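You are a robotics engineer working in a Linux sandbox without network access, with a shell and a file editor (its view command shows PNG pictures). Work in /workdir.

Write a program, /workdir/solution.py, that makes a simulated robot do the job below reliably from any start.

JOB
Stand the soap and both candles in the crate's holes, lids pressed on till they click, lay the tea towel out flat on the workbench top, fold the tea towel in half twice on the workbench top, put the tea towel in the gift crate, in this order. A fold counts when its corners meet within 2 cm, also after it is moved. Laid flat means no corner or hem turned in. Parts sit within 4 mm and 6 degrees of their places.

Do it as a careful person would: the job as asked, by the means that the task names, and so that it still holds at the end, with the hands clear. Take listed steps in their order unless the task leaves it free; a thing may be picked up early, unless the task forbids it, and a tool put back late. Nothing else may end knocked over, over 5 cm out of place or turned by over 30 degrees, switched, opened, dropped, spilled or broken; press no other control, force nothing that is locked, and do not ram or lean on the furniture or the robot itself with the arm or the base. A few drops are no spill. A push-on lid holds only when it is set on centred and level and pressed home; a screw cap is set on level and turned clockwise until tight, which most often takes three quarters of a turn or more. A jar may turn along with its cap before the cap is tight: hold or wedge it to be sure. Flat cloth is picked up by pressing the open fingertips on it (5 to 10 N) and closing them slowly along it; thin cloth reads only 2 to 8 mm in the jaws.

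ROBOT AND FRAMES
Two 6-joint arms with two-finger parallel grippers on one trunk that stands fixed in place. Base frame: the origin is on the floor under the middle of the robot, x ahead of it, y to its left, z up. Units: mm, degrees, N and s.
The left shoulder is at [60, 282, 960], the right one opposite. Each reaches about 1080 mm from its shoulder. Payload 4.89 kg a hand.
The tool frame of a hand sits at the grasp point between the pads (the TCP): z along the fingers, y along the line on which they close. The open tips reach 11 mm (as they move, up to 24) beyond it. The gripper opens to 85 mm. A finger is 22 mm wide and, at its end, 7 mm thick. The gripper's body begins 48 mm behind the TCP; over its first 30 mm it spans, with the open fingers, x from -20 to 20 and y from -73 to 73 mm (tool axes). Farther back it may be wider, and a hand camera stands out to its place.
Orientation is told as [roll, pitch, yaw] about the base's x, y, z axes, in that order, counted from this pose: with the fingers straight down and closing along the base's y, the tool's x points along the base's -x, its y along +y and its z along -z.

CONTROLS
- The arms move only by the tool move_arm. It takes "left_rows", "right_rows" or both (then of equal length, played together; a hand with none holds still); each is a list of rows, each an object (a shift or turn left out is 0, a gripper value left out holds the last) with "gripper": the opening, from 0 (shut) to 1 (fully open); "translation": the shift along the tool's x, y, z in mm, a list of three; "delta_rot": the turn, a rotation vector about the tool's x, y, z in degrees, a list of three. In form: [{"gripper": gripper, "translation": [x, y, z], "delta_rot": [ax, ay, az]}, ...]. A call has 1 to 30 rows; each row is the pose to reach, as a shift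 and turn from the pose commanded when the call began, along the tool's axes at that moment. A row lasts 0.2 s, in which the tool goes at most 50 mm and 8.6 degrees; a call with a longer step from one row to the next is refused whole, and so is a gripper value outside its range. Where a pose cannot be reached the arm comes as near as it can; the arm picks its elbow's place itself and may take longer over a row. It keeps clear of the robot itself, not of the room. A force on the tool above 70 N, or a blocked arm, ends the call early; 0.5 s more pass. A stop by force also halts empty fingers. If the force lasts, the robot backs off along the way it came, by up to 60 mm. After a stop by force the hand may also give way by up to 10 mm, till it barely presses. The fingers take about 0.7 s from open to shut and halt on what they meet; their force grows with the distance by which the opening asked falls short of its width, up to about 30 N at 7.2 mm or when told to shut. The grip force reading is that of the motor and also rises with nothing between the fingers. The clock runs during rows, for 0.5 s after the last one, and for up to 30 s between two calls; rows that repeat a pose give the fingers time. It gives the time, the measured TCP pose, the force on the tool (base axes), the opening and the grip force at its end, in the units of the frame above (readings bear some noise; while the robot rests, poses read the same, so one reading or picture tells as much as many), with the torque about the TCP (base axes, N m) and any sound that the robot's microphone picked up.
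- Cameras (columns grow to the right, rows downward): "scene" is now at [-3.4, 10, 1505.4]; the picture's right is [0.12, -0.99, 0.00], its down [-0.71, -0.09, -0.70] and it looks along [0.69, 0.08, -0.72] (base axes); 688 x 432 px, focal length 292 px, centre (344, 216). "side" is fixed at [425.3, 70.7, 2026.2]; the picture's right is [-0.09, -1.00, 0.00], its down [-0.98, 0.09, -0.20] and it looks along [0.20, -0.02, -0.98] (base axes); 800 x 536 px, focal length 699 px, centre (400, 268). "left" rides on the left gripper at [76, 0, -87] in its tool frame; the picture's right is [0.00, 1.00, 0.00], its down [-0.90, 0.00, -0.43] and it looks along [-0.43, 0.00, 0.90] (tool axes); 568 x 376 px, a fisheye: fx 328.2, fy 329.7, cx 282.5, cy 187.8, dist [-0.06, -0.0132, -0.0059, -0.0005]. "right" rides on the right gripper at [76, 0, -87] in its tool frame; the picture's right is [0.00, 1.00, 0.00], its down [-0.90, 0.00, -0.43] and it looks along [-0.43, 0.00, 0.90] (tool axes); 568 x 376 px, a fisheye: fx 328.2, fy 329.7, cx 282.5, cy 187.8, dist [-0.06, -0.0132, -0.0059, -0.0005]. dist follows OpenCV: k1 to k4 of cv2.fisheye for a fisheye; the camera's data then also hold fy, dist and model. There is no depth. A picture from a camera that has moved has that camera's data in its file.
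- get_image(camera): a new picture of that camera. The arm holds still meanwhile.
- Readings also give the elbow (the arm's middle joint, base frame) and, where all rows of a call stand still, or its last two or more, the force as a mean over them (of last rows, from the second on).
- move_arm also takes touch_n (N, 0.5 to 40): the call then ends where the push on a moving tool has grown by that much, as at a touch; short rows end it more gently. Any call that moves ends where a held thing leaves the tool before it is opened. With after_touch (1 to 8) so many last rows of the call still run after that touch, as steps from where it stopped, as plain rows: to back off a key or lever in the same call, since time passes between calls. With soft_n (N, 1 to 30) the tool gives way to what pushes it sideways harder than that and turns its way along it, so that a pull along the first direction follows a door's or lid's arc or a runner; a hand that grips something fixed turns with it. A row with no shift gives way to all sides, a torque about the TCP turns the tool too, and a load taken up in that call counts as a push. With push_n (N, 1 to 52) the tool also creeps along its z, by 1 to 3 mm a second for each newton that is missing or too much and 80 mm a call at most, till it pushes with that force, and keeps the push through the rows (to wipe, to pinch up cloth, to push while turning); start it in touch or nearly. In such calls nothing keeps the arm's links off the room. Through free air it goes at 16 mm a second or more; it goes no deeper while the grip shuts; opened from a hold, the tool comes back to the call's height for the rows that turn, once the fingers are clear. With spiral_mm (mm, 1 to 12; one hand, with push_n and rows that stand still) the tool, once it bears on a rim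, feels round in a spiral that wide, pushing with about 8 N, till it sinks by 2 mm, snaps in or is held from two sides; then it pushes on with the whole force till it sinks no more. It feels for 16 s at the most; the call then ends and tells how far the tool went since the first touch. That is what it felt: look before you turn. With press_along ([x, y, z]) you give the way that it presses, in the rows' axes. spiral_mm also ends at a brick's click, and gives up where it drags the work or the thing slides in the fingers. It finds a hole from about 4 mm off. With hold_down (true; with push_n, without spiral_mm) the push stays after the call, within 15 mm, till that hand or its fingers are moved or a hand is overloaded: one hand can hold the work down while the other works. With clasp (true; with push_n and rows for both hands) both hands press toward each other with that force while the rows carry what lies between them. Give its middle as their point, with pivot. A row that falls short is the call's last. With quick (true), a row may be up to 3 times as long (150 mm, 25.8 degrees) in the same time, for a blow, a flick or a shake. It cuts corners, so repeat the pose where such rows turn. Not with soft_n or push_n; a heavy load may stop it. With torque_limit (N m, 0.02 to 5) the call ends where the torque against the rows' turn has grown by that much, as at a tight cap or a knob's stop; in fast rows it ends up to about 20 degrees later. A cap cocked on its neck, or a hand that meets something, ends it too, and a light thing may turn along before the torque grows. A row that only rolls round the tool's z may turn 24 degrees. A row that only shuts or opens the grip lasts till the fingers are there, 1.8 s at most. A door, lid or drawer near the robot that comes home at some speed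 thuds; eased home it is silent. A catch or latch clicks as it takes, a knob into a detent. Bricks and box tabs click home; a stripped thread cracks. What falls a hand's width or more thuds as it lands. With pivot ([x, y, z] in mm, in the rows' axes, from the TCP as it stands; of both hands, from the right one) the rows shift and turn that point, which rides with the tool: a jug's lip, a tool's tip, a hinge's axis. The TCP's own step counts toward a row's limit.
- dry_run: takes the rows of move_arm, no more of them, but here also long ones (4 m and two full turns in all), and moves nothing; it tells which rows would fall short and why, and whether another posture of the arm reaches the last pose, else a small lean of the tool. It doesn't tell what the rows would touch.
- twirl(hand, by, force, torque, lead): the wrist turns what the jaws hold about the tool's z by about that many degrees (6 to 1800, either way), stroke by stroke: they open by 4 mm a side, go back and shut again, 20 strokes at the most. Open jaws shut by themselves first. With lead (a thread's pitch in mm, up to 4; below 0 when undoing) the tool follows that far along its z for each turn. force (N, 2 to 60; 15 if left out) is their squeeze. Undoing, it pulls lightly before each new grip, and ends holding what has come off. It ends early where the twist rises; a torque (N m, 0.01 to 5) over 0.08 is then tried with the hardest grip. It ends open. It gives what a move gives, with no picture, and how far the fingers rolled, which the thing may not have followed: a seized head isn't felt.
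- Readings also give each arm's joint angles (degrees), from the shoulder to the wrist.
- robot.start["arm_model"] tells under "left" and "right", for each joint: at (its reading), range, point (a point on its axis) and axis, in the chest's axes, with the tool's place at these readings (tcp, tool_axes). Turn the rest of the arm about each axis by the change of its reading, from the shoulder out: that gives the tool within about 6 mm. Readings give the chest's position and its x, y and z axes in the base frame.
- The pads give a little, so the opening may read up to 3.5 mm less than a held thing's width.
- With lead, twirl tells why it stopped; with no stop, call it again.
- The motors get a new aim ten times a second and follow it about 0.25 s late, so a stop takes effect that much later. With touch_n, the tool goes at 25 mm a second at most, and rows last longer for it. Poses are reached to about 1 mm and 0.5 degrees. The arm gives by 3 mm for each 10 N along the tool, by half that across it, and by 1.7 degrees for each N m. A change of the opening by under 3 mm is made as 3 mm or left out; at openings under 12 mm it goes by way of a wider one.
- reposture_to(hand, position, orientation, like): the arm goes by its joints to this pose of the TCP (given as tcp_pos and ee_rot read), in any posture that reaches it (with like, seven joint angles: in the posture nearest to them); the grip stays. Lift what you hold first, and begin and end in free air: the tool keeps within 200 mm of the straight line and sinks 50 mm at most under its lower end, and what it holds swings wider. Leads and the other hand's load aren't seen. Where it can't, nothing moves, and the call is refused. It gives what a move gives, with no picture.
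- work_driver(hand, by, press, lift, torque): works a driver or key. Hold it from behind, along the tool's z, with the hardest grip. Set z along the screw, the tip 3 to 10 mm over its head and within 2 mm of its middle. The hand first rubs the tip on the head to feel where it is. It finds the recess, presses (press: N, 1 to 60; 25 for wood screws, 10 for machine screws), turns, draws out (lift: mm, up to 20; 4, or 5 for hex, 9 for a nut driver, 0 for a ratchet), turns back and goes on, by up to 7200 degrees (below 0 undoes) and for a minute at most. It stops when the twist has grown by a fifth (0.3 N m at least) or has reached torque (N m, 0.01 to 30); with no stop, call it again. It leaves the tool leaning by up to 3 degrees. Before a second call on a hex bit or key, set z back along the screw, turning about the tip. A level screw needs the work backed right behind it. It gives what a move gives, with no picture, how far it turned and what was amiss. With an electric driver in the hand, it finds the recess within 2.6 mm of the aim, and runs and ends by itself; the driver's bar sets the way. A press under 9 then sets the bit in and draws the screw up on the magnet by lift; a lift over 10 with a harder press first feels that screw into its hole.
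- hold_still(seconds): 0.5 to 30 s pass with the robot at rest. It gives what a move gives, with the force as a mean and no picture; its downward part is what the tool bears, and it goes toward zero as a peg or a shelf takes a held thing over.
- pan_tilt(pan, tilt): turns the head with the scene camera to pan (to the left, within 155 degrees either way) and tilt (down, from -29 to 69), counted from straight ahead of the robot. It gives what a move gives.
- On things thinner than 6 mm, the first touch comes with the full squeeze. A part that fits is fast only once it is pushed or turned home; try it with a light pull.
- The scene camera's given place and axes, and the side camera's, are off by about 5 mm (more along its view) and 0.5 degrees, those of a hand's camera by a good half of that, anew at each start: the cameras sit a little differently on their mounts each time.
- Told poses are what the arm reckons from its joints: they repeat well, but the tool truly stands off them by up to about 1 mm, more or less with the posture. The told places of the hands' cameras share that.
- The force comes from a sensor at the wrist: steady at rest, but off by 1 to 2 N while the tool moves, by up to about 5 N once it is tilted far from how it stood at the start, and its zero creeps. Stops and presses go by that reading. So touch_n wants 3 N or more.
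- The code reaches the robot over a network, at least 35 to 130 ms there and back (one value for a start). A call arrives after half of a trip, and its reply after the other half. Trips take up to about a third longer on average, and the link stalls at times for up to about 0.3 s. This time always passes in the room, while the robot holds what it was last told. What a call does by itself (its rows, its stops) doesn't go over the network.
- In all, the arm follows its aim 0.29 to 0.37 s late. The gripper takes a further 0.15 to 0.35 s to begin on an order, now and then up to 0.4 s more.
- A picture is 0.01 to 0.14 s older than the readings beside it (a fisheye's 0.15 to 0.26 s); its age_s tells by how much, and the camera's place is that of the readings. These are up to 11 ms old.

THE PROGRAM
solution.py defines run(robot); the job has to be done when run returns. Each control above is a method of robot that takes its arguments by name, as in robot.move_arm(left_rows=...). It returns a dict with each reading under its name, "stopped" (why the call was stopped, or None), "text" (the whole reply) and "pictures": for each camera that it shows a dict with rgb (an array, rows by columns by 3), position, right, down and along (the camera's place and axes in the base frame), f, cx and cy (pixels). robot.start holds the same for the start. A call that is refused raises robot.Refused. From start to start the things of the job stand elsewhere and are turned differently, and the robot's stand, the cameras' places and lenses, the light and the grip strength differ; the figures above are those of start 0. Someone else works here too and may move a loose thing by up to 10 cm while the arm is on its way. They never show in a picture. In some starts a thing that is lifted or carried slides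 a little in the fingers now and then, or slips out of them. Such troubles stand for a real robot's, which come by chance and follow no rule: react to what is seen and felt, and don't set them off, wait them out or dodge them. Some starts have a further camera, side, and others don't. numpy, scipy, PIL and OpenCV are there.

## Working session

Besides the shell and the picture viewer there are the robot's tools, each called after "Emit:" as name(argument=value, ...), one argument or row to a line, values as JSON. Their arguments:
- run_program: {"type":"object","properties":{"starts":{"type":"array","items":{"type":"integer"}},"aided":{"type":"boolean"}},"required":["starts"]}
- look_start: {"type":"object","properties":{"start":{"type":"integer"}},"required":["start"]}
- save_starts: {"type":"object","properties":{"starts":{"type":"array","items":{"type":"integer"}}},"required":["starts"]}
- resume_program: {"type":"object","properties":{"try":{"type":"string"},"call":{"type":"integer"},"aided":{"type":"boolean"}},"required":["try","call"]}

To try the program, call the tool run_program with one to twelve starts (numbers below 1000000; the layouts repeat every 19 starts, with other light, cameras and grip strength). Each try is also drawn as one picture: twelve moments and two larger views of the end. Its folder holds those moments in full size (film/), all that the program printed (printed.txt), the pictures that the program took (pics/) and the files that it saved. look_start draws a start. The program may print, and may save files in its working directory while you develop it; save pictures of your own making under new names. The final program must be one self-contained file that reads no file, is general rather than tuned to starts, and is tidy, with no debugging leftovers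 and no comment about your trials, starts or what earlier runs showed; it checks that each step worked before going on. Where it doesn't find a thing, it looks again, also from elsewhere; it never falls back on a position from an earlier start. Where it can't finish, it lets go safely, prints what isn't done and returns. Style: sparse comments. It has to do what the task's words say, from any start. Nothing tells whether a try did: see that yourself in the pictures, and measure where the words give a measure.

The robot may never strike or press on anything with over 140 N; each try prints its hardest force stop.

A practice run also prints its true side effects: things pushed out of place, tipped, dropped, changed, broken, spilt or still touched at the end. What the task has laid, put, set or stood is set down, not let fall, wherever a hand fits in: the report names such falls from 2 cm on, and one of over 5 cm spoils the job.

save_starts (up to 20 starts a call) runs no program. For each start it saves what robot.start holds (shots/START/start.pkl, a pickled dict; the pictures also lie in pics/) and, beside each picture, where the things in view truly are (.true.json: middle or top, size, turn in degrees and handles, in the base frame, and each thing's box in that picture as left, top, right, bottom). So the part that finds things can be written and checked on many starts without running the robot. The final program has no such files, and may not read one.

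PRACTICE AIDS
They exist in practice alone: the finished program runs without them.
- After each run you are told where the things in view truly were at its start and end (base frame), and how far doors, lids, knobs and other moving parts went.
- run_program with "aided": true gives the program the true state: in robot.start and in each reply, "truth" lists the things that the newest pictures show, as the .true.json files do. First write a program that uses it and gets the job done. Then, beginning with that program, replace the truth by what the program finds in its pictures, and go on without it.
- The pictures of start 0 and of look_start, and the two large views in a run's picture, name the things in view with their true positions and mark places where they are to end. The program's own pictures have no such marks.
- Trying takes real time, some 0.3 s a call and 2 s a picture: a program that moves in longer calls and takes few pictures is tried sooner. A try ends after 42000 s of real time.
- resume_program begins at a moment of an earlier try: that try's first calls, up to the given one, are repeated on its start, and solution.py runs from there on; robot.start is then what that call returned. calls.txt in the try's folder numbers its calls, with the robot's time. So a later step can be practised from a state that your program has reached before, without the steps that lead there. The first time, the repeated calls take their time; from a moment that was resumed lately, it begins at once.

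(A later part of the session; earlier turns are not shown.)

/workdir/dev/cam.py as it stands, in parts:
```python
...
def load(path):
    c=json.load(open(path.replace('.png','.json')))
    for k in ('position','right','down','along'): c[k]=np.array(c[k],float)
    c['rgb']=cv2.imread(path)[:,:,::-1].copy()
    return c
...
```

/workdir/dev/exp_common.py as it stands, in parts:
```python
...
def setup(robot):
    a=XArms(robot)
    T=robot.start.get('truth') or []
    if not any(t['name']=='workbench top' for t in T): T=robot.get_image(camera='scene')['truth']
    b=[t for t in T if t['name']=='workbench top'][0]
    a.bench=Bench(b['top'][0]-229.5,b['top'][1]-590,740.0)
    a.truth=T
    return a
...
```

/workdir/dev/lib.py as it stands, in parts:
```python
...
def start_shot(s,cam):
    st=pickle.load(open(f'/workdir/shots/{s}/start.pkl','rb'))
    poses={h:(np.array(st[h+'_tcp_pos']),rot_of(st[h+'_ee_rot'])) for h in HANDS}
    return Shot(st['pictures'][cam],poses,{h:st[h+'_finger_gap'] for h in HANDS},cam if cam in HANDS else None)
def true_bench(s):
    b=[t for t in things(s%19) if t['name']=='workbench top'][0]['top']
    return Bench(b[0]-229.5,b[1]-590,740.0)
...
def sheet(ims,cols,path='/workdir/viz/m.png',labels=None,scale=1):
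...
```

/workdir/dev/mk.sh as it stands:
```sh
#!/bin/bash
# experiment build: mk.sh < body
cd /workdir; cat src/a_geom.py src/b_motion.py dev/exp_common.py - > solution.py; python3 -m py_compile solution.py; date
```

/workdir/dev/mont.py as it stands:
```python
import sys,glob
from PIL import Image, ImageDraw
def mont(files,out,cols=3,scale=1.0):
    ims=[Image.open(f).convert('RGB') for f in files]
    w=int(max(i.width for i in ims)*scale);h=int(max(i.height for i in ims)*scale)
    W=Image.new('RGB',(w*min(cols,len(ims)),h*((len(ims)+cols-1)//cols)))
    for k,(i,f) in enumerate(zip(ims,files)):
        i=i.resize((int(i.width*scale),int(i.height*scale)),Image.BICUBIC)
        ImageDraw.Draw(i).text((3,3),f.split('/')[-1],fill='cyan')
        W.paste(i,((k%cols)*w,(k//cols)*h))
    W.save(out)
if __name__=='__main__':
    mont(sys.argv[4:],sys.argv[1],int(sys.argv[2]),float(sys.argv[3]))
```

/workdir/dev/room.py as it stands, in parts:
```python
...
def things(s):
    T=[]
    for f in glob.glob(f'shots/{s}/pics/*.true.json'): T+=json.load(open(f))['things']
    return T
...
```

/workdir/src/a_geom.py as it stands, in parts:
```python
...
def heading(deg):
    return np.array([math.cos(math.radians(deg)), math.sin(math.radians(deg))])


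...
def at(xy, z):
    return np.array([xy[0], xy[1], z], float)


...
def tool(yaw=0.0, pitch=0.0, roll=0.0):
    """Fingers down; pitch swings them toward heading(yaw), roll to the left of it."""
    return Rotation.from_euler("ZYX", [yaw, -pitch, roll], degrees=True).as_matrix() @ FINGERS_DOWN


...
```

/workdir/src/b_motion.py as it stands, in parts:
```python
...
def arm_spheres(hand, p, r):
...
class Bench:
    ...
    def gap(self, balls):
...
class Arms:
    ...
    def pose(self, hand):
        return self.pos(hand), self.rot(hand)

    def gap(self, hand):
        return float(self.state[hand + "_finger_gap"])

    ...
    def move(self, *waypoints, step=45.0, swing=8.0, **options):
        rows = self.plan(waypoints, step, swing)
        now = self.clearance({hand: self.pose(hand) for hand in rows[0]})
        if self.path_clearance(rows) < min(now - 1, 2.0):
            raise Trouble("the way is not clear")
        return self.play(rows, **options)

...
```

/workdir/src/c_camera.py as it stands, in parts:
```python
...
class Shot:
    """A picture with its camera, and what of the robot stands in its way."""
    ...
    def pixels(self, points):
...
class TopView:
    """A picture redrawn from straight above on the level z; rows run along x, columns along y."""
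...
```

View /workdir/start0/pics/000_side.png

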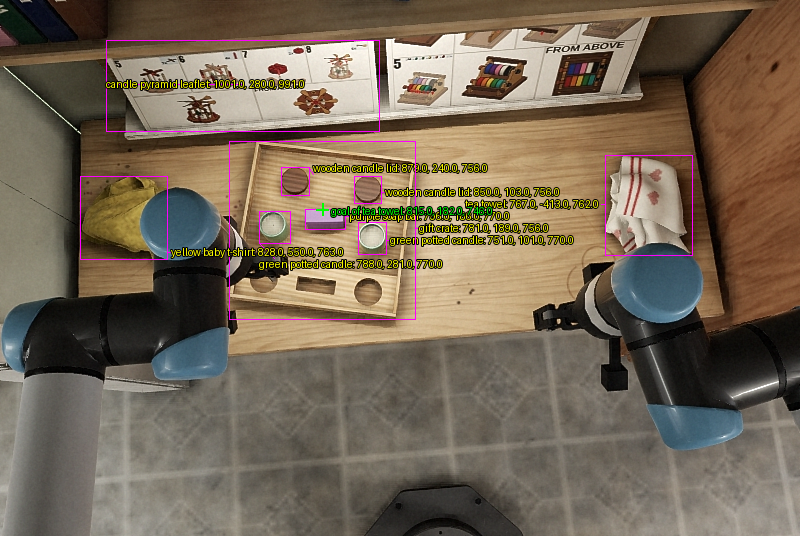

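View /workdir/start0/pics/000_scene.png

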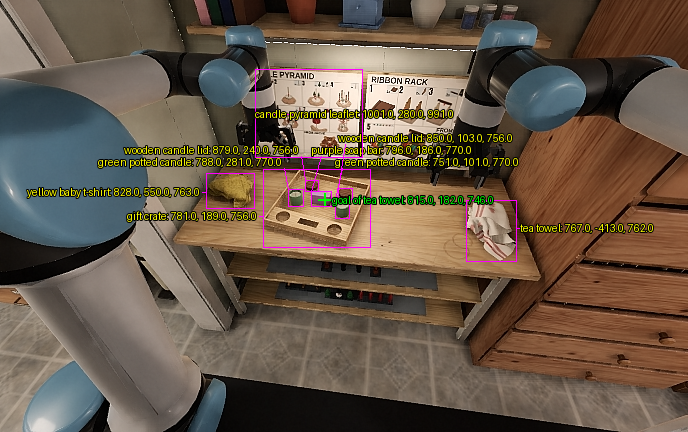

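```bash
cd /workdir && cat dev/room.py dev/truth.py && python3 -c "
import json
for t in json.load(open('shots/0/pics/000_side.true.json')) if True else []:
    print(t)
" 2>&1 | head -40; ls shots/0 shots/0/pics; tail -c 2500 solution.py
```

```text
import json,glob,numpy as np,cv2
def things(s):
    T=[]
    for f in glob.glob(f'shots/{s}/pics/*.true.json'): T+=json.load(open(f))['things']
    return T
def rect(c,a,w,h):
    u=np.array([np.cos(np.radians(a)),np.sin(np.radians(a))]);v=np.array([-u[1],u[0]])
    return np.array([c+i*w/2*u+j*h/2*v for i,j in((1,1),(-1,1),(-1,-1),(1,-1))])
def sep(P,Q):
    best=-1e9
    for A,B in((P,Q),(Q,P)):
        for i in range(4):
            e=A[(i+1)%4]-A[i];n=np.array([e[1],-e[0]])/np.linalg.norm(e)
            best=max(best,((B-A[i])@n).min())
    return best
if __name__=='__main__':
  W=np.full((250*5,480*4,3),255,np.uint8)
  for s in range(19):
    T=things(s);b=[t for t in T if t['name']=='workbench top'][0]['top'];c=[t for t in T if t['name']=='gift crate' and 'centre' in t][0]
    o=np.array([b[0]-229.5,b[1]-590]);Q=rect(np.array(c['centre'][:2])-o,c['yaw'],306,304)
    best=(-1e9,)
    for a in range(-20,21,2):
        for x in range(150,300,5):
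            for y in range(230,340,2):
                P=rect(np.array([x,y]),90+a,500,300)
                m=min(P[:,0].min(),430-P[:,0].max(),P[:,1].min(),sep(P,Q))
                if m>best[0]+0.5 or (m>best[0] and abs(a)<abs(best[1])): best=(m,a,x,y,P)
    print(s,'bench',o,'crate',np.array(c['centre'][:2])-o,c['yaw'],'free',Q[:,1].min().round(),'best margin',np.round(best[:4],1))
    f=lambda P:np.column_stack([(s%4)*480+470-P[:,1]*.38,(s//4)*250+220-P[:,0]*.38]).astype(np.int32)
    cv2.polylines(W,[f(rect(np.array([229.5,590]),0,459,1180)),f(Q)],True,(0,0,0));cv2.polylines(W,[f(best[4])],True,(0,0,255));cv2.putText(W,str(s),((s%4)*480+30,(s//4)*250+80),0,1,(0,0,0))
  cv2.imwrite('viz/m.png',W)
import json,glob,pickle,sys
for s in range(19):
    st=pickle.load(open(f'shots/{s}/start.pkl','rb'))
    print('==',s,list(st['pictures']),st['left_tcp_pos'],st['left_ee_rot'],st['right_tcp_pos'],st['right_ee_rot'],st['head pan, tilt'],st['chest position'])
    seen={}
    for f in glob.glob(f'shots/{s}/pics/*.true.json'):
        for t in json.load(open(f))['things']:
            t.pop('box',None)
            seen[json.dumps(t)]=t
    for t in sorted(seen.values(),key=lambda t:t['name']):
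        if 'corners' in t: print('  ',t['name'],t['centre'],t['top_z'],t['lies_open'])
        else: print('  ',t['name'],t.get('centre',t.get('top')),t['size'],t['yaw'],t.get('tilt',''))
time_s
things
shots/0:
pics
start.pkl

shots/0/pics:
000_left.json
000_left.png
000_left.true.json
000_right.json
000_right.png
000_right.true.json
000_scene.json
000_scene.png
000_scene.true.json
000_side.json
000_side.png
000_side.true.json
][:70]) if o.get('stopped') else '',*[(h[0],o[h+'_tcp_pos'],o[h+'_wrist_force'],o[h+'_finger_gap']) for h in hs],flush=True)
    def tw(s,cam='scene',tag=''):
        o=s.robot.get_image(camera=cam)
        t=[t for t in o['truth'] if t['name']=='tea towel']
        if t: print('   towel',tag,str(t[0]['own_corners']).replace('.0',''),t[0]['lies_open'],t[0]['top_z'],flush=True)
        return np.array(t[0]['own_corners']) if t else None
def setup(robot):
    a=XArms(robot)
    T=robot.start.get('truth') or []
    if not any(t['name']=='workbench top' for t in T): T=robot.get_image(camera='scene')['truth']
    b=[t for t in T if t['name']=='workbench top'][0]
    a.bench=Bench(b['top'][0]-229.5,b['top'][1]-590,740.0)
    a.truth=T
    return a
def lean_for(a,hand,p,yaws,pitches=(0,10,-10,20,-20,30,-30,40,-40,50),margin=15,alone=True):
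    for pt in pitches:
        for y in yaws:
            if a.clearance({hand:(p,tool(y,pt))},alone)>margin: return y,pt
    raise Trouble('no lean %s %s %s'%(hand,p,yaws))
def tcp_for(xy,z,R,gap):
    """TCP so that the tips' lowest edge is at xy,z"""
    x=R[:,0]; e=-11*x*np.clip(x[2]/0.15,-1,1)
    return at(xy,z)-tip_reach(gap)*R[:,2]-e
def pinch(a,hand,xy,R,g=55,push=7,pics=True,n=8):
    p=tcp_for(xy,743,R,g)
    a.move({hand:(p+[0,0,60],R,g)})
    if pics: a.tw(hand)
    a.move({hand:(p,R,g)},step=20)
    a.fingers({hand:[g]*3+list(np.linspace(g,0,n+1)[1:])},push_n=push); a.show('pinched',[hand])
    if pics: a.tw(hand)
def run(robot):
    a=setup(robot); B=a.bench; f=B.front
    a.show('start')
    RL,RR=tool(-90),tool(90,-35)
    a.move({'left':([f+50,10,1020],RL),'right':([f+50,-485,1020],RR)},step=30); a.tw()
    a.move({'left':([f+140,10,930],RL),'right':([f+140,-485,930],RR)},{'left':([f+260,0,850],RL),'right':([f+260,-485,830],RR)},
           {'left':([f+290,-70,800],RL),'right':([f+280,-485,810],RR)},step=25); a.show('laid'); a.tw()
    a.fingers({'left':[50]})
    a.move({'left':([f+200,-20,920],tool(-45),85)},{'left':([f+160,-100,1000],tool(0),85)}); a.tw('left')
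    C=a.tw()
    c=C[2]; d=unit(unit(C[1][:2]-c[:2])+unit(C[3][:2]-c[:2])); xy=c[:2]+36*d; yaw=bearing(d); print(yaw)
    R=tool(yaw)
    pinch(a,'left',xy,R)
    x=f+30
    a.move({'left':(at(xy,850),R)},{'left':([x,-110,1100],tool(-90)),'right':([x,-450,1100],tool(90,-25))},step=35); a.show('up'); a.tw()
    a.move({'left':([x,40,1100],tool(-90))},step=5,touch_n=3); a.show('taut'); a.tw()
    a.call('hold_still',seconds=1); a.show('still'); a.tw()
```

```bash
cd /workdir && cat >> dev/exp_common.py <<'EOF'
CAM_AT=np.array([76.0,0,-87]); CAM_AX=np.array([-0.4307,0,0.9025])
def look_pose(target,d,yaw,pitch):
    R=tool(yaw,pitch); return np.asarray(target,float)-R@(CAM_AT+d*CAM_AX),R
def thing(T,name): return [t for t in T if t['name']==name and 'centre' in t]
EOF
dev/mk.sh <<'EOF'
import pickle
def run(robot):
    a=setup(robot); B=a.bench
    T=a.truth
    c=thing(T,'gift crate')[0]; C=np.array(c['centre']); C[2]=760
    out=[]
    def snap(h,tag):
        o=robot.get_image(camera=h)
        out.append(dict(tag=tag,hand=h,pic=o['pictures'][h],truth=o['truth'],pose=a.pose(h),gap=a.gap(h)))
    a.move({'right':([450,-400,1100],tool(0))})
    for yaw,pitch,d in ((0,-20,330),(-70,-15,300),(70,-15,300),(140,-10,280),(0,-20,220)):
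        p,R=look_pose(C,d,yaw,pitch)
        try: a.move({'left':(p,R)}); snap('left',(yaw,pitch,d))
        except Trouble as e: print(yaw,e)
    y=c['yaw']; u=heading(y); v=heading(y-90)
    for k in (-100,0,100):
        H=at(C[:2]-110*v+k*u,765)
        for yaw in (0,-60,60):
            p,R=look_pose(H,190,yaw,-5)
            try: a.move({'left':(p,R)}); snap('left',('hole',k)); break
            except Trouble as e: print(k,e)
    for t in thing(T,'green potted candle')[:1]+thing(T,'wooden candle lid')[:1]+thing(T,'purple soap bar'):
        for yaw,pitch in ((0,20),(0,0),(60,0),(-60,0)):
            p,R=look_pose(t['centre'],190,yaw,pitch)
            try: a.move({'left':(p,R)}); snap('left',t['name']); break
            except Trouble as e: print(t['name'],e)
    pickle.dump(out,open('views.pkl','wb'))
EOF
```

```text
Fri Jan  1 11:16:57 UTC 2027
```

Emit:
run_program(
  starts=[0,8,17],
  aided=true,
)

```text
start 0: the program ran to its end; ended at 26 s after 21 calls; force stops 0; side effects: none; picture: runs/009_start0/film.png
truly, at the start (base frame, mm): green potted candle middle [751.0, 101.0, 770.0], turned 78.0 degrees; green potted candle middle [788.0, 281.0, 770.0], turned 78.0 degrees; purple soap bar middle [796.0, 186.0, 770.0], turned 86.0 degrees; wooden candle lid middle [850.0, 103.0, 756.0], turned 78.0 degrees; wooden candle lid middle [879.0, 240.0, 756.0], turned 78.0 degrees; tea towel middle [767.0, -413.0, 762.0], its own corners [[737.0, -435.0, 741.0], [875.0, -393.0, 741.0], [761.0, -353.0, 772.0], [607.0, -426.0, 741.0]], 18% lying open; workbench top top [798.0, 60.0, 740.0], turned -90.0 degrees; gift crate top [815.0, 182.0, 746.0], turned 78.0 degrees; gift crate middle [781.0, 189.0, 756.0], turned 78.0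 degrees; candle pyramid leaflet middle [1001.0, 280.0, 991.0], turned -90.0 degrees; yellow baby t-shirt middle [828.0, 550.0, 763.0], its own corners (two of the hem, then the upper outer ends) [[884.0, 501.0, 775.0], [732.0, 500.0, 742.0], [814.0, 646.0, 741.0], [903.0, 518.0, 767.0]], the middle of its top edge [895.0, 505.0, 742.0], 25% lying open
truly, at the end (base frame, mm): green potted candle middle [751.0, 101.0, 770.0], turned 78.0 degrees; green potted candle middle [788.0, 281.0, 770.0], turned 78.0 degrees; purple soap bar middle [796.0, 186.0, 770.0], turned 86.0 degrees; wooden candle lid middle [850.0, 103.0, 756.0], turned 78.0 degrees; wooden candle lid middle [879.0, 240.0, 756.0], turned 78.0 degrees; tea towel middle [767.0, -413.0, 762.0], its own corners [[737.0, -435.0, 741.0], [875.0, -393.0, 741.0], [761.0, -353.0, 772.0], [607.0, -426.0, 741.0]], 18% lying open; workbench top top [798.0, 60.0, 740.0], turned -90.0 degrees; gift crate top [815.0, 182.0, 746.0], turned 78.0 degrees; gift crate middle [781.0, 189.0, 756.0], turned 78.0 degrees; candle pyramid leaflet middle [1001.0, 280.0, 991.0], turned -90.0 degrees; yellow baby t-shirt middle [828.0, 550.0, 763.0], its own corners (two of the hem, then the upper outer ends) [[884.0, 501.0, 775.0], [732.0, 500.0, 742.0], [814.0, 646.0, 741.0], [903.0, 518.0, 767.0]], the middle of its top edge [895.0, 505.0, 742.0], 25% lying open; ribbon rod middle [745.0, 170.0, 467.0], turned -90.0 degrees; black rod knob middle [745.0, 95.0, 410.0], turned -90.0 degrees; ribbon rack leaflet middle [1001.0, -160.0, 991.0], turned -90.0 degrees
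0 the way is not clear

start 8: the program ran to its end; ended at 25 s after 21 calls; force stops 0; side effects: none; picture: runs/009_start8/film.png
truly, at the start (base frame, mm): green potted candle middle [639.0, 136.0, 770.0], turned 31.0 degrees; green potted candle middle [797.0, 230.0, 770.0], turned 31.0 degrees; purple soap bar middle [732.0, 160.0, 770.0], turned 39.0 degrees; wooden candle lid middle [708.0, 64.0, 756.0], turned 31.0 degrees; wooden candle lid middle [828.0, 136.0, 756.0], turned 31.0 degrees; tea towel middle [735.0, -319.0, 765.0], its own corners [[729.0, -353.0, 741.0], [817.0, -234.0, 741.0], [690.0, -274.0, 768.0], [614.0, -427.0, 741.0]], 19% lying open; workbench top top [748.0, 110.0, 740.0], turned -90.0 degrees; gift crate top [742.0, 143.0, 746.0], turned 31.0 degrees; candle pyramid leaflet middle [951.0, 330.0, 991.0], turned -90.0 degrees; gift crate middle [724.0, 173.0, 756.0], turned 31.0 degrees; ribbon rack leaflet middle [951.0, -110.0, 991.0], turned -90.0 degrees
truly, at the end (base frame, mm): green potted candle middle [639.0, 136.0, 770.0], turned 31.0 degrees; green potted candle middle [797.0, 230.0, 770.0], turned 31.0 degrees; purple soap bar middle [732.0, 160.0, 770.0], turned 39.0 degrees; wooden candle lid middle [708.0, 64.0, 756.0], turned 31.0 degrees; wooden candle lid middle [828.0, 136.0, 756.0], turned 31.0 degrees; tea towel middle [735.0, -319.0, 765.0], its own corners [[729.0, -353.0, 741.0], [817.0, -234.0, 741.0], [690.0, -274.0, 768.0], [614.0, -427.0, 741.0]], 19% lying open; workbench top top [748.0, 110.0, 740.0], turned -90.0 degrees; gift crate top [742.0, 143.0, 746.0], turned 31.0 degrees; gift crate middle [724.0, 173.0, 756.0], turned 31.0 degrees; candle pyramid leaflet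 middle [951.0, 330.0, 991.0], turned -90.0 degrees; thread spool middle [589.0, -676.0, 935.0], turned -179.0 degrees; thread spool middle [590.0, -713.0, 935.0], turned -174.0 degrees; ribbon rack leaflet middle [951.0, -110.0, 991.0], turned -90.0 degrees; thread spool middle [592.0, -747.0, 935.0], turned -66.0 degrees; black rod knob middle [695.0, 75.0, 410.0], turned -90.0 degrees; thread spool middle [591.0, -785.0, 935.0], turned -22.0 degrees
0 the way is not clear

start 17: the program ran to its end; ended at 24 s after 19 calls; force stops 0; side effects: none; picture: runs/009_start17/film.png
truly, at the start (base frame, mm): green potted candle middle [629.0, 197.0, 770.0], turned -48.0 degrees; green potted candle middle [753.0, 60.0, 770.0], turned -48.0 degrees; purple soap bar middle [671.0, 111.0, 770.0], turned -40.0 degrees; wooden candle lid middle [572.0, 116.0, 756.0], turned -48.0 degrees; wooden candle lid middle [666.0, 12.0, 756.0], turned -48.0 degrees; tea towel middle [715.0, -431.0, 765.0], its own corners [[697.0, -460.0, 741.0], [823.0, -387.0, 741.0], [679.0, -371.0, 772.0], [578.0, -487.0, 741.0]], 17% lying open; workbench top top [698.0, 60.0, 740.0], turned -90.0 degrees; gift crate top [656.0, 97.0, 746.0], turned -48.0 degrees; candle pyramid leaflet middle [901.0, 280.0, 991.0], turned -90.0 degrees; gift crate middle [682.0, 121.0, 756.0], turned -48.0 degrees; ribbon rack leaflet middle [901.0, -160.0, 991.0], turned -90.0 degrees; yellow baby t-shirt middle [728.0, 550.0, 763.0], its own corners (two of the hem, then the upper outer ends) [[784.0, 501.0, 775.0], [632.0, 500.0, 742.0], [714.0, 646.0, 741.0], [803.0, 518.0, 767.0]], the middle of its top edge [795.0, 505.0, 742.0], 25% lying open
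truly, at the end (base frame, mm): green potted candle middle [629.0, 197.0, 770.0], turned -48.0 degrees; green potted candle middle [753.0, 60.0, 770.0], turned -48.0 degrees; purple soap bar middle [671.0, 111.0, 770.0], turned -40.0 degrees; wooden candle lid middle [572.0, 116.0, 756.0], turned -48.0 degrees; wooden candle lid middle [666.0, 12.0, 756.0], turned -48.0 degrees; tea towel middle [715.0, -431.0, 765.0], its own corners [[697.0, -460.0, 741.0], [823.0, -387.0, 741.0], [679.0, -371.0, 772.0], [578.0, -487.0, 741.0]], 17% lying open; workbench top top [698.0, 60.0, 740.0], turned -90.0 degrees; gift crate top [656.0, 97.0, 746.0], turned -48.0 degrees; gift crate middle [682.0, 121.0, 756.0], turned -48.0 degrees; candle pyramid leaflet middle [901.0, 280.0, 991.0], turned -90.0 degrees; thread spool middle [505.0, -762.0, 935.0], turned -24.0 degrees; ribbon rack leaflet middle [901.0, -160.0, 991.0], turned -90.0 degrees; thread spool middle [506.0, -798.0, 935.0], turned 170.0 degrees
0 the way is not clear
100 the way is not clear
100 the way is not clear
100 the way is not clear
```

```bash
cd /workdir && ls runs/009_start0 runs/009_start0/pics | head -40; python3 dev/mont.py viz/m.png 3 1.0 $(ls runs/009_start0/pics/*left.png | tail -9)
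```

```text
runs/009_start0:
calls.txt
film
film.png
pics
printed.txt
solution.py
views.pkl

runs/009_start0/pics:
000_left.json
000_left.png
000_right.json
000_right.png
000_scene.json
000_scene.png
000_side.json
000_side.png
003_left.json
003_left.png
006_left.json
006_left.png
008_left.json
008_left.png
011_left.json
011_left.png
013_left.json
013_left.png
015_left.json
015_left.png
017_left.json
017_left.png
020_left.json
020_left.png
022_left.json
022_left.png
024_left.json
024_left.png
```

View /workdir/viz/m.png

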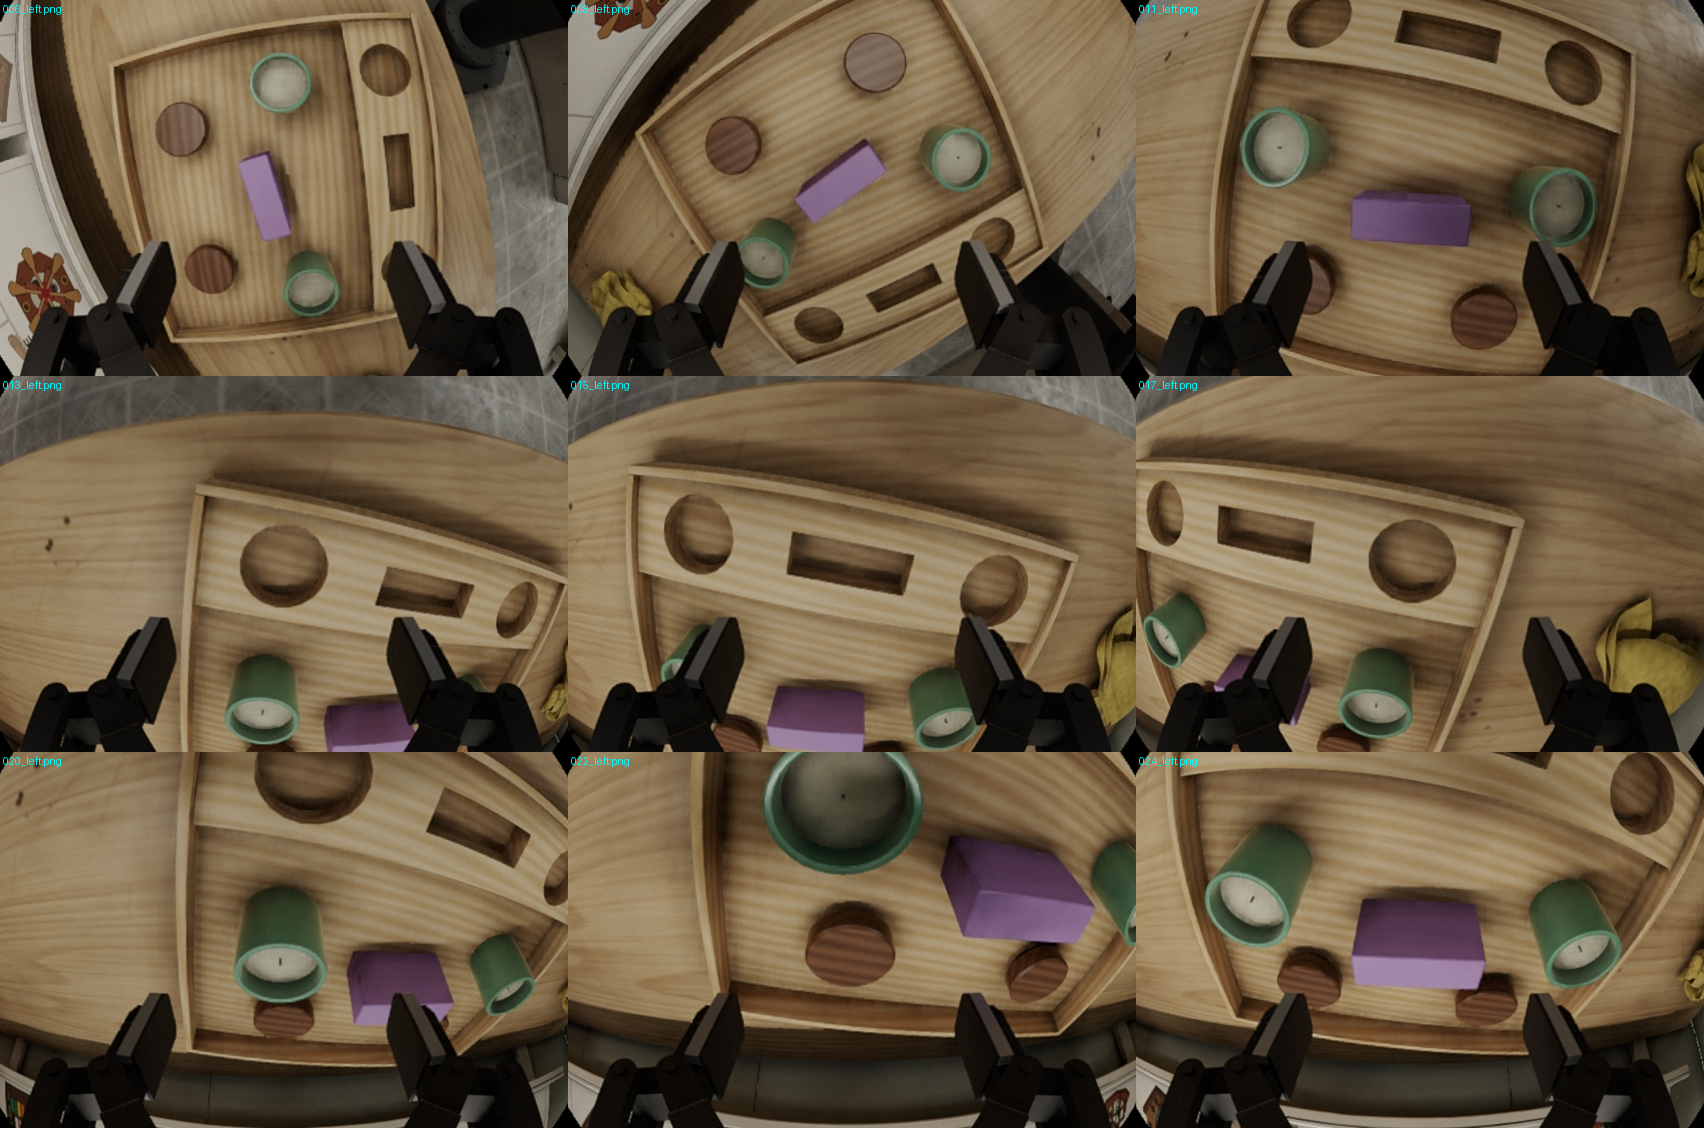

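```bash
cd /workdir && cat > dev/cr1.py <<'EOF'
from lib import *
V=pickle.load(open('/workdir/runs/009_start8/views.pkl','rb'))
c=[t for t in things(8) if t['name']=='gift crate' and 'centre' in t][0]
print(c)
C=np.array(c['centre'][:2]);u=heading(c['yaw']);v=heading(c['yaw']+90)
def ortho(sh,z,U=(-165,165),W=(60,165),s=0.25):
    a,b=np.meshgrid(np.arange(*U,s),np.arange(*W,s))
    P=np.dstack([C[0]+a*u[0]+b*v[0],C[1]+a*u[1]+b*v[1],a*0+z])
    return cv2.remap(sh.rgb,sh.pixels(P).astype(np.float32),None,cv2.INTER_CUBIC)
S=[Shot(x['pic'],{'left':x['pose']},{'left':85},'left') for x in V]
print([x['tag'] for x in V])
ims=[]
for k in (0,4,5,6):
    im=ortho(S[k],766).copy()
    for g in range(-160,161,20): cv2.line(im,((g+165)*4,0),((g+165)*4,12),(0,255,255)); cv2.putText(im,str(g),((g+165)*4-10,24),0,0.35,(0,255,255))
    for g in range(60,161,10): cv2.line(im,(0,(g-60)*4),(12,(g-60)*4),(0,255,255)); cv2.putText(im,str(g),(14,(g-60)*4+3),0,0.35,(0,255,255))
    ims.append(im)
sheet(ims,1)
EOF
cd dev && (cd .. && PYTHONPATH=dev python3 dev/cr1.py)
```

```text
Traceback (most recent call last):
  File "/workdir/dev/cr1.py", line 1, in <module>
    from lib import *
  File "/workdir/dev/lib.py", line 3, in <module>
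    exec(''.join(open(f).read() for f in sorted(glob.glob('/workdir/src/[a-z]_*.py'))))
    ~~~~^^^^^^^^^^^^^^^^^^^^^^^^^^^^^^^^^^^^^^^^^^^^^^^^^^^^^^^^^^^^^^^^^^^^^^^^^^^^^^^
  File "<string>", line 3, in <module>
ModuleNotFoundError: No module named 'cv2'
```

View /workdir/viz/m.png

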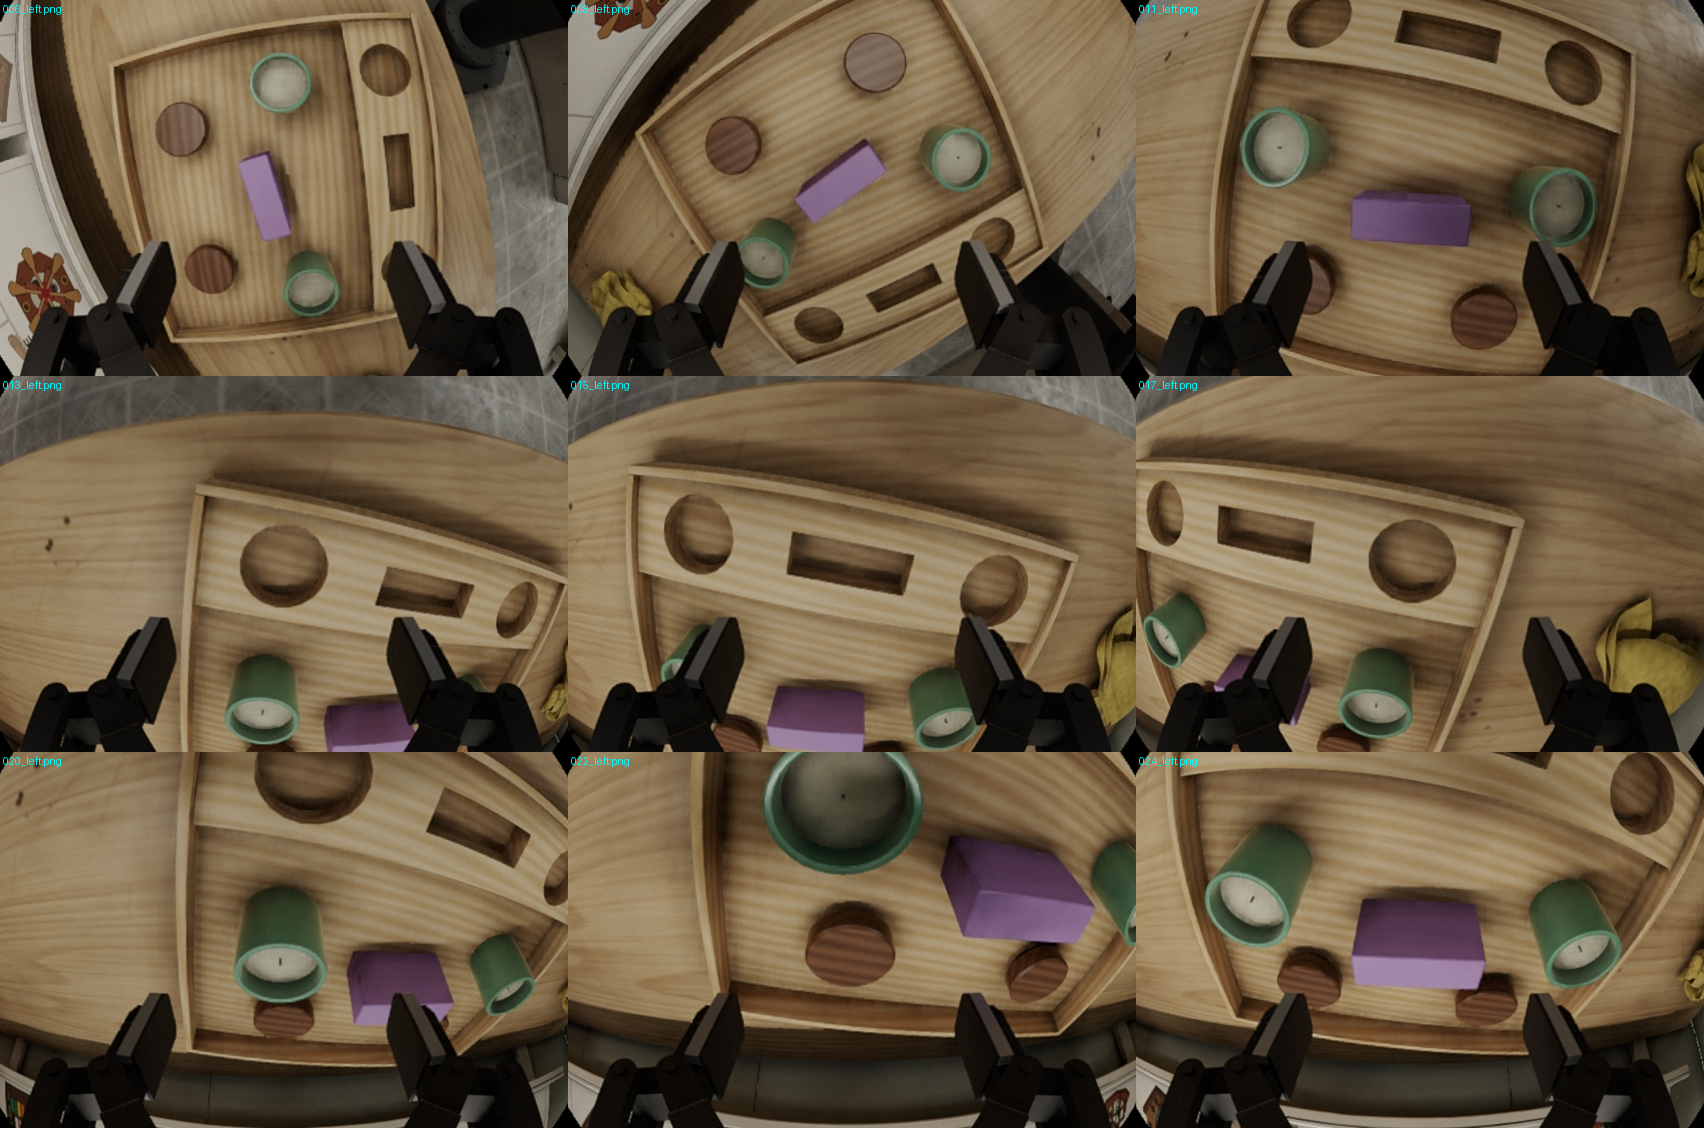

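```bash
cd /workdir && echo $PYTHONPATH; python3 dev/cr1.py
```

```text
{'name': 'gift crate', 'centre': [724.0, 173.0, 756.0], 'size': [306.0, 304.0, 32.0], 'yaw': 31.0, 'tilt': 0, 'foot_top_z': [740.0, 772.0], 'box': [305, 174, 445, 309]}
[(-70, -15, 300), (70, -15, 300), (140, -10, 280), (0, -20, 220), ('hole', -100), ('hole', 0), ('hole', 100), 'green potted candle', 'wooden candle lid', 'purple soap bar']
```

View /workdir/viz/m.png

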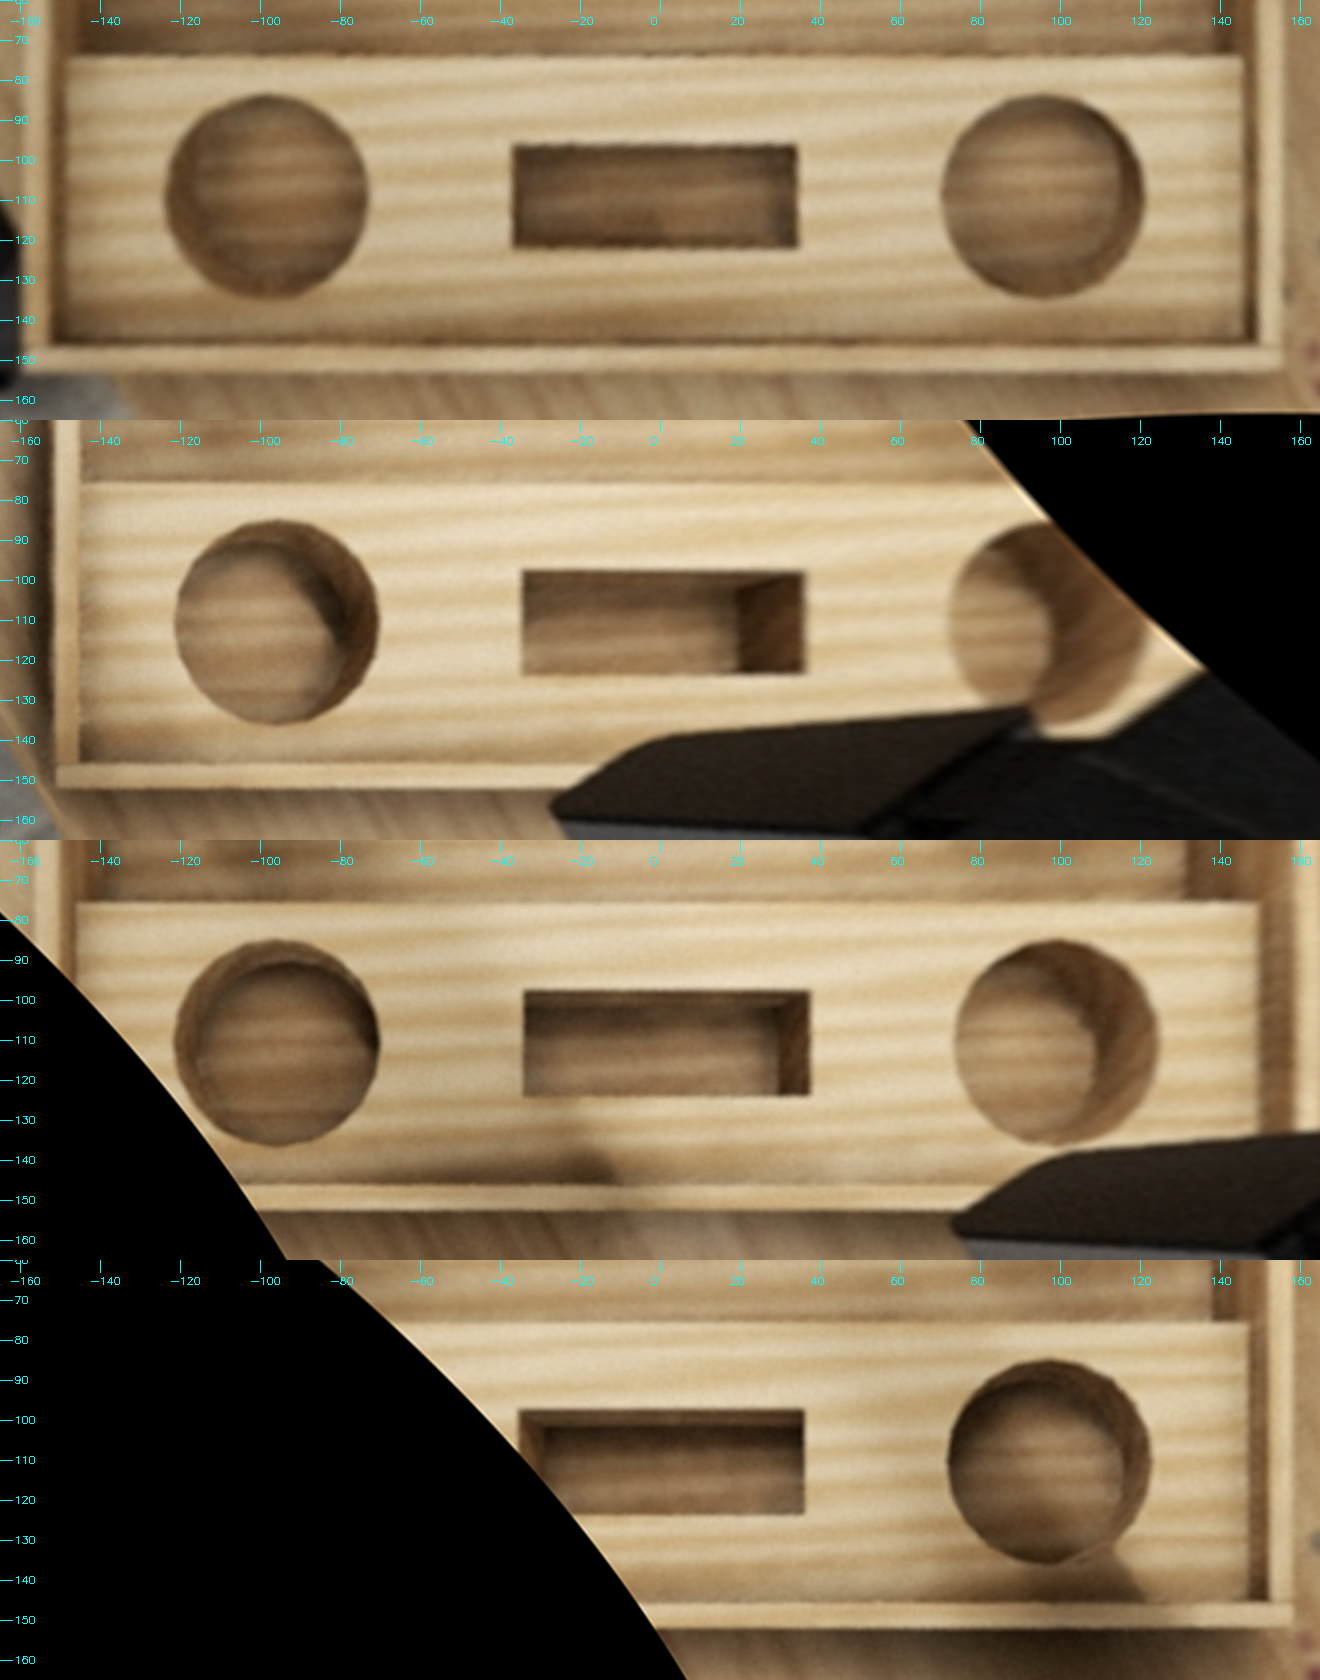

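```bash
cd /workdir && cat > dev/cr2.py <<'EOF'
from lib import *
ims=[]
for s in range(19):
    B=true_bench(s); T=things(s)
    c=[t for t in T if t['name']=='gift crate' and 'centre' in t][0]
    C=np.array(c['centre'][:2]);u=heading(c['yaw']);v=heading(c['yaw']+90)
    H=[C+110*v+k*u for k in(-97,0,97)]; L=[C-85*v+k*u for k in(-70,70)]; K=[C+12*v+k*u for k in(-92,92)]
    def free(p,z):
        return sum(B.gap(b)>8 for b in (arm_spheres('left',at(p,z),tool(y)) for y in range(0,360,15)) if b is not None)
    sl=[B.gap(b).__round__() if b is not None else None for b in (arm_spheres('left',at(H[1],795),tool(c['yaw']+y)) for y in (0,180))]
    print(s,'yaw',c['yaw'],'holes',[round(h[0]-B.front) for h in H],[free(h,795) for h in H],'slot',sl,'lids',[round(h[0]-B.front) for h in L],[free(h,776) for h in L],'cand',[free(h,795) for h in K])
    if s<12:
        sh=start_shot(s,'scene'); tv=TopView(sh,(300,-750),(1100,950),740,3.0)
        im=tv.rgb.clip(0,255).astype(np.uint8); im[~tv.seen]//=3
        ims.append(im[::-1,::-1].copy())
sheet(ims,3)
EOF
python3 dev/cr2.py
```

```text
0 yaw 78.0 holes [85, 105, 125] [23, 22, 23] slot [96, 96] lids [281, 310] [19, 3] cand [23, 23]
1 yaw -171.0 holes [329, 233, 137] [1, 23, 23] slot [None, 96] lids [271, 133] [19, 22] cand [5, 22]
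2 yaw -14.0 holes [137, 231, 325] [22, 23, 3] slot [96, 43] lids [116, 252] [23, 23] cand [22, 9]
3 yaw -99.0 holes [310, 295, 280] [5, 9, 21] slot [1, 1] lids [113, 92] [23, 23] cand [23, 23]
4 yaw 86.0 holes [81, 88, 95] [22, 22, 23] slot [96, 96] lids [277, 287] [19, 15] cand [22, 23]
5 yaw -173.0 holes [294, 198, 102] [9, 23, 22] slot [71, 96] lids [244, 105] [23, 23] cand [21, 22]
6 yaw 91.0 holes [105, 104, 102] [22, 22, 23] slot [96, 96] lids [300, 297] [7, 7] cand [22, 23]
7 yaw 88.0 holes [105, 109, 112] [22, 23, 22] slot [96, 96] lids [301, 306] [7, 5] cand [22, 22]
8 yaw 31.0 holes [66, 149, 232] [22, 23, 23] slot [96, 96] lids [189, 309] [22, 5] cand [23, 21]
9 yaw -5.0 holes [131, 228, 325] [22, 22, 3] slot [96, None] lids [141, 281] [23, 19] cand [22, 5]
10 yaw -90.0 holes [296, 296, 296] [9, 9, 9] slot [-1, -1] lids [102, 102] [23, 22] cand [23, 22]
11 yaw 78.0 holes [98, 118, 138] [22, 23, 22] slot [96, 96] lids [294, 323] [7, 1] cand [22, 22]
12 yaw 101.0 holes [122, 104, 85] [22, 23, 22] slot [96, 96] lids [308, 282] [5, 19] cand [22, 23]
13 yaw -90.0 holes [348, 348, 348] [0, 0, 0] slot [-30, -30] lids [152, 152] [22, 23] cand [23, 23]
14 yaw 86.0 holes [109, 116, 123] [23, 23, 22] slot [96, 96] lids [305, 315] [5, 3] cand [22, 22]
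15 yaw 171.0 holes [303, 207, 111] [5, 22, 22] slot [None, 96] lids [307, 169] [5, 22] cand [3, 23]
16 yaw -90.0 holes [296, 296, 296] [9, 9, 9] slot [-1, -1] lids [102, 102] [22, 22] cand [22, 22]
17 yaw -48.0 holes [230, 295, 360] [23, 9, 0] slot [13, 13] lids [103, 197] [23, 22] cand [22, 21]
18 yaw 4.0 holes [61, 158, 255] [22, 22, 22] slot [96, None] lids [102, 241] [23, 23] cand [22, 22]
```

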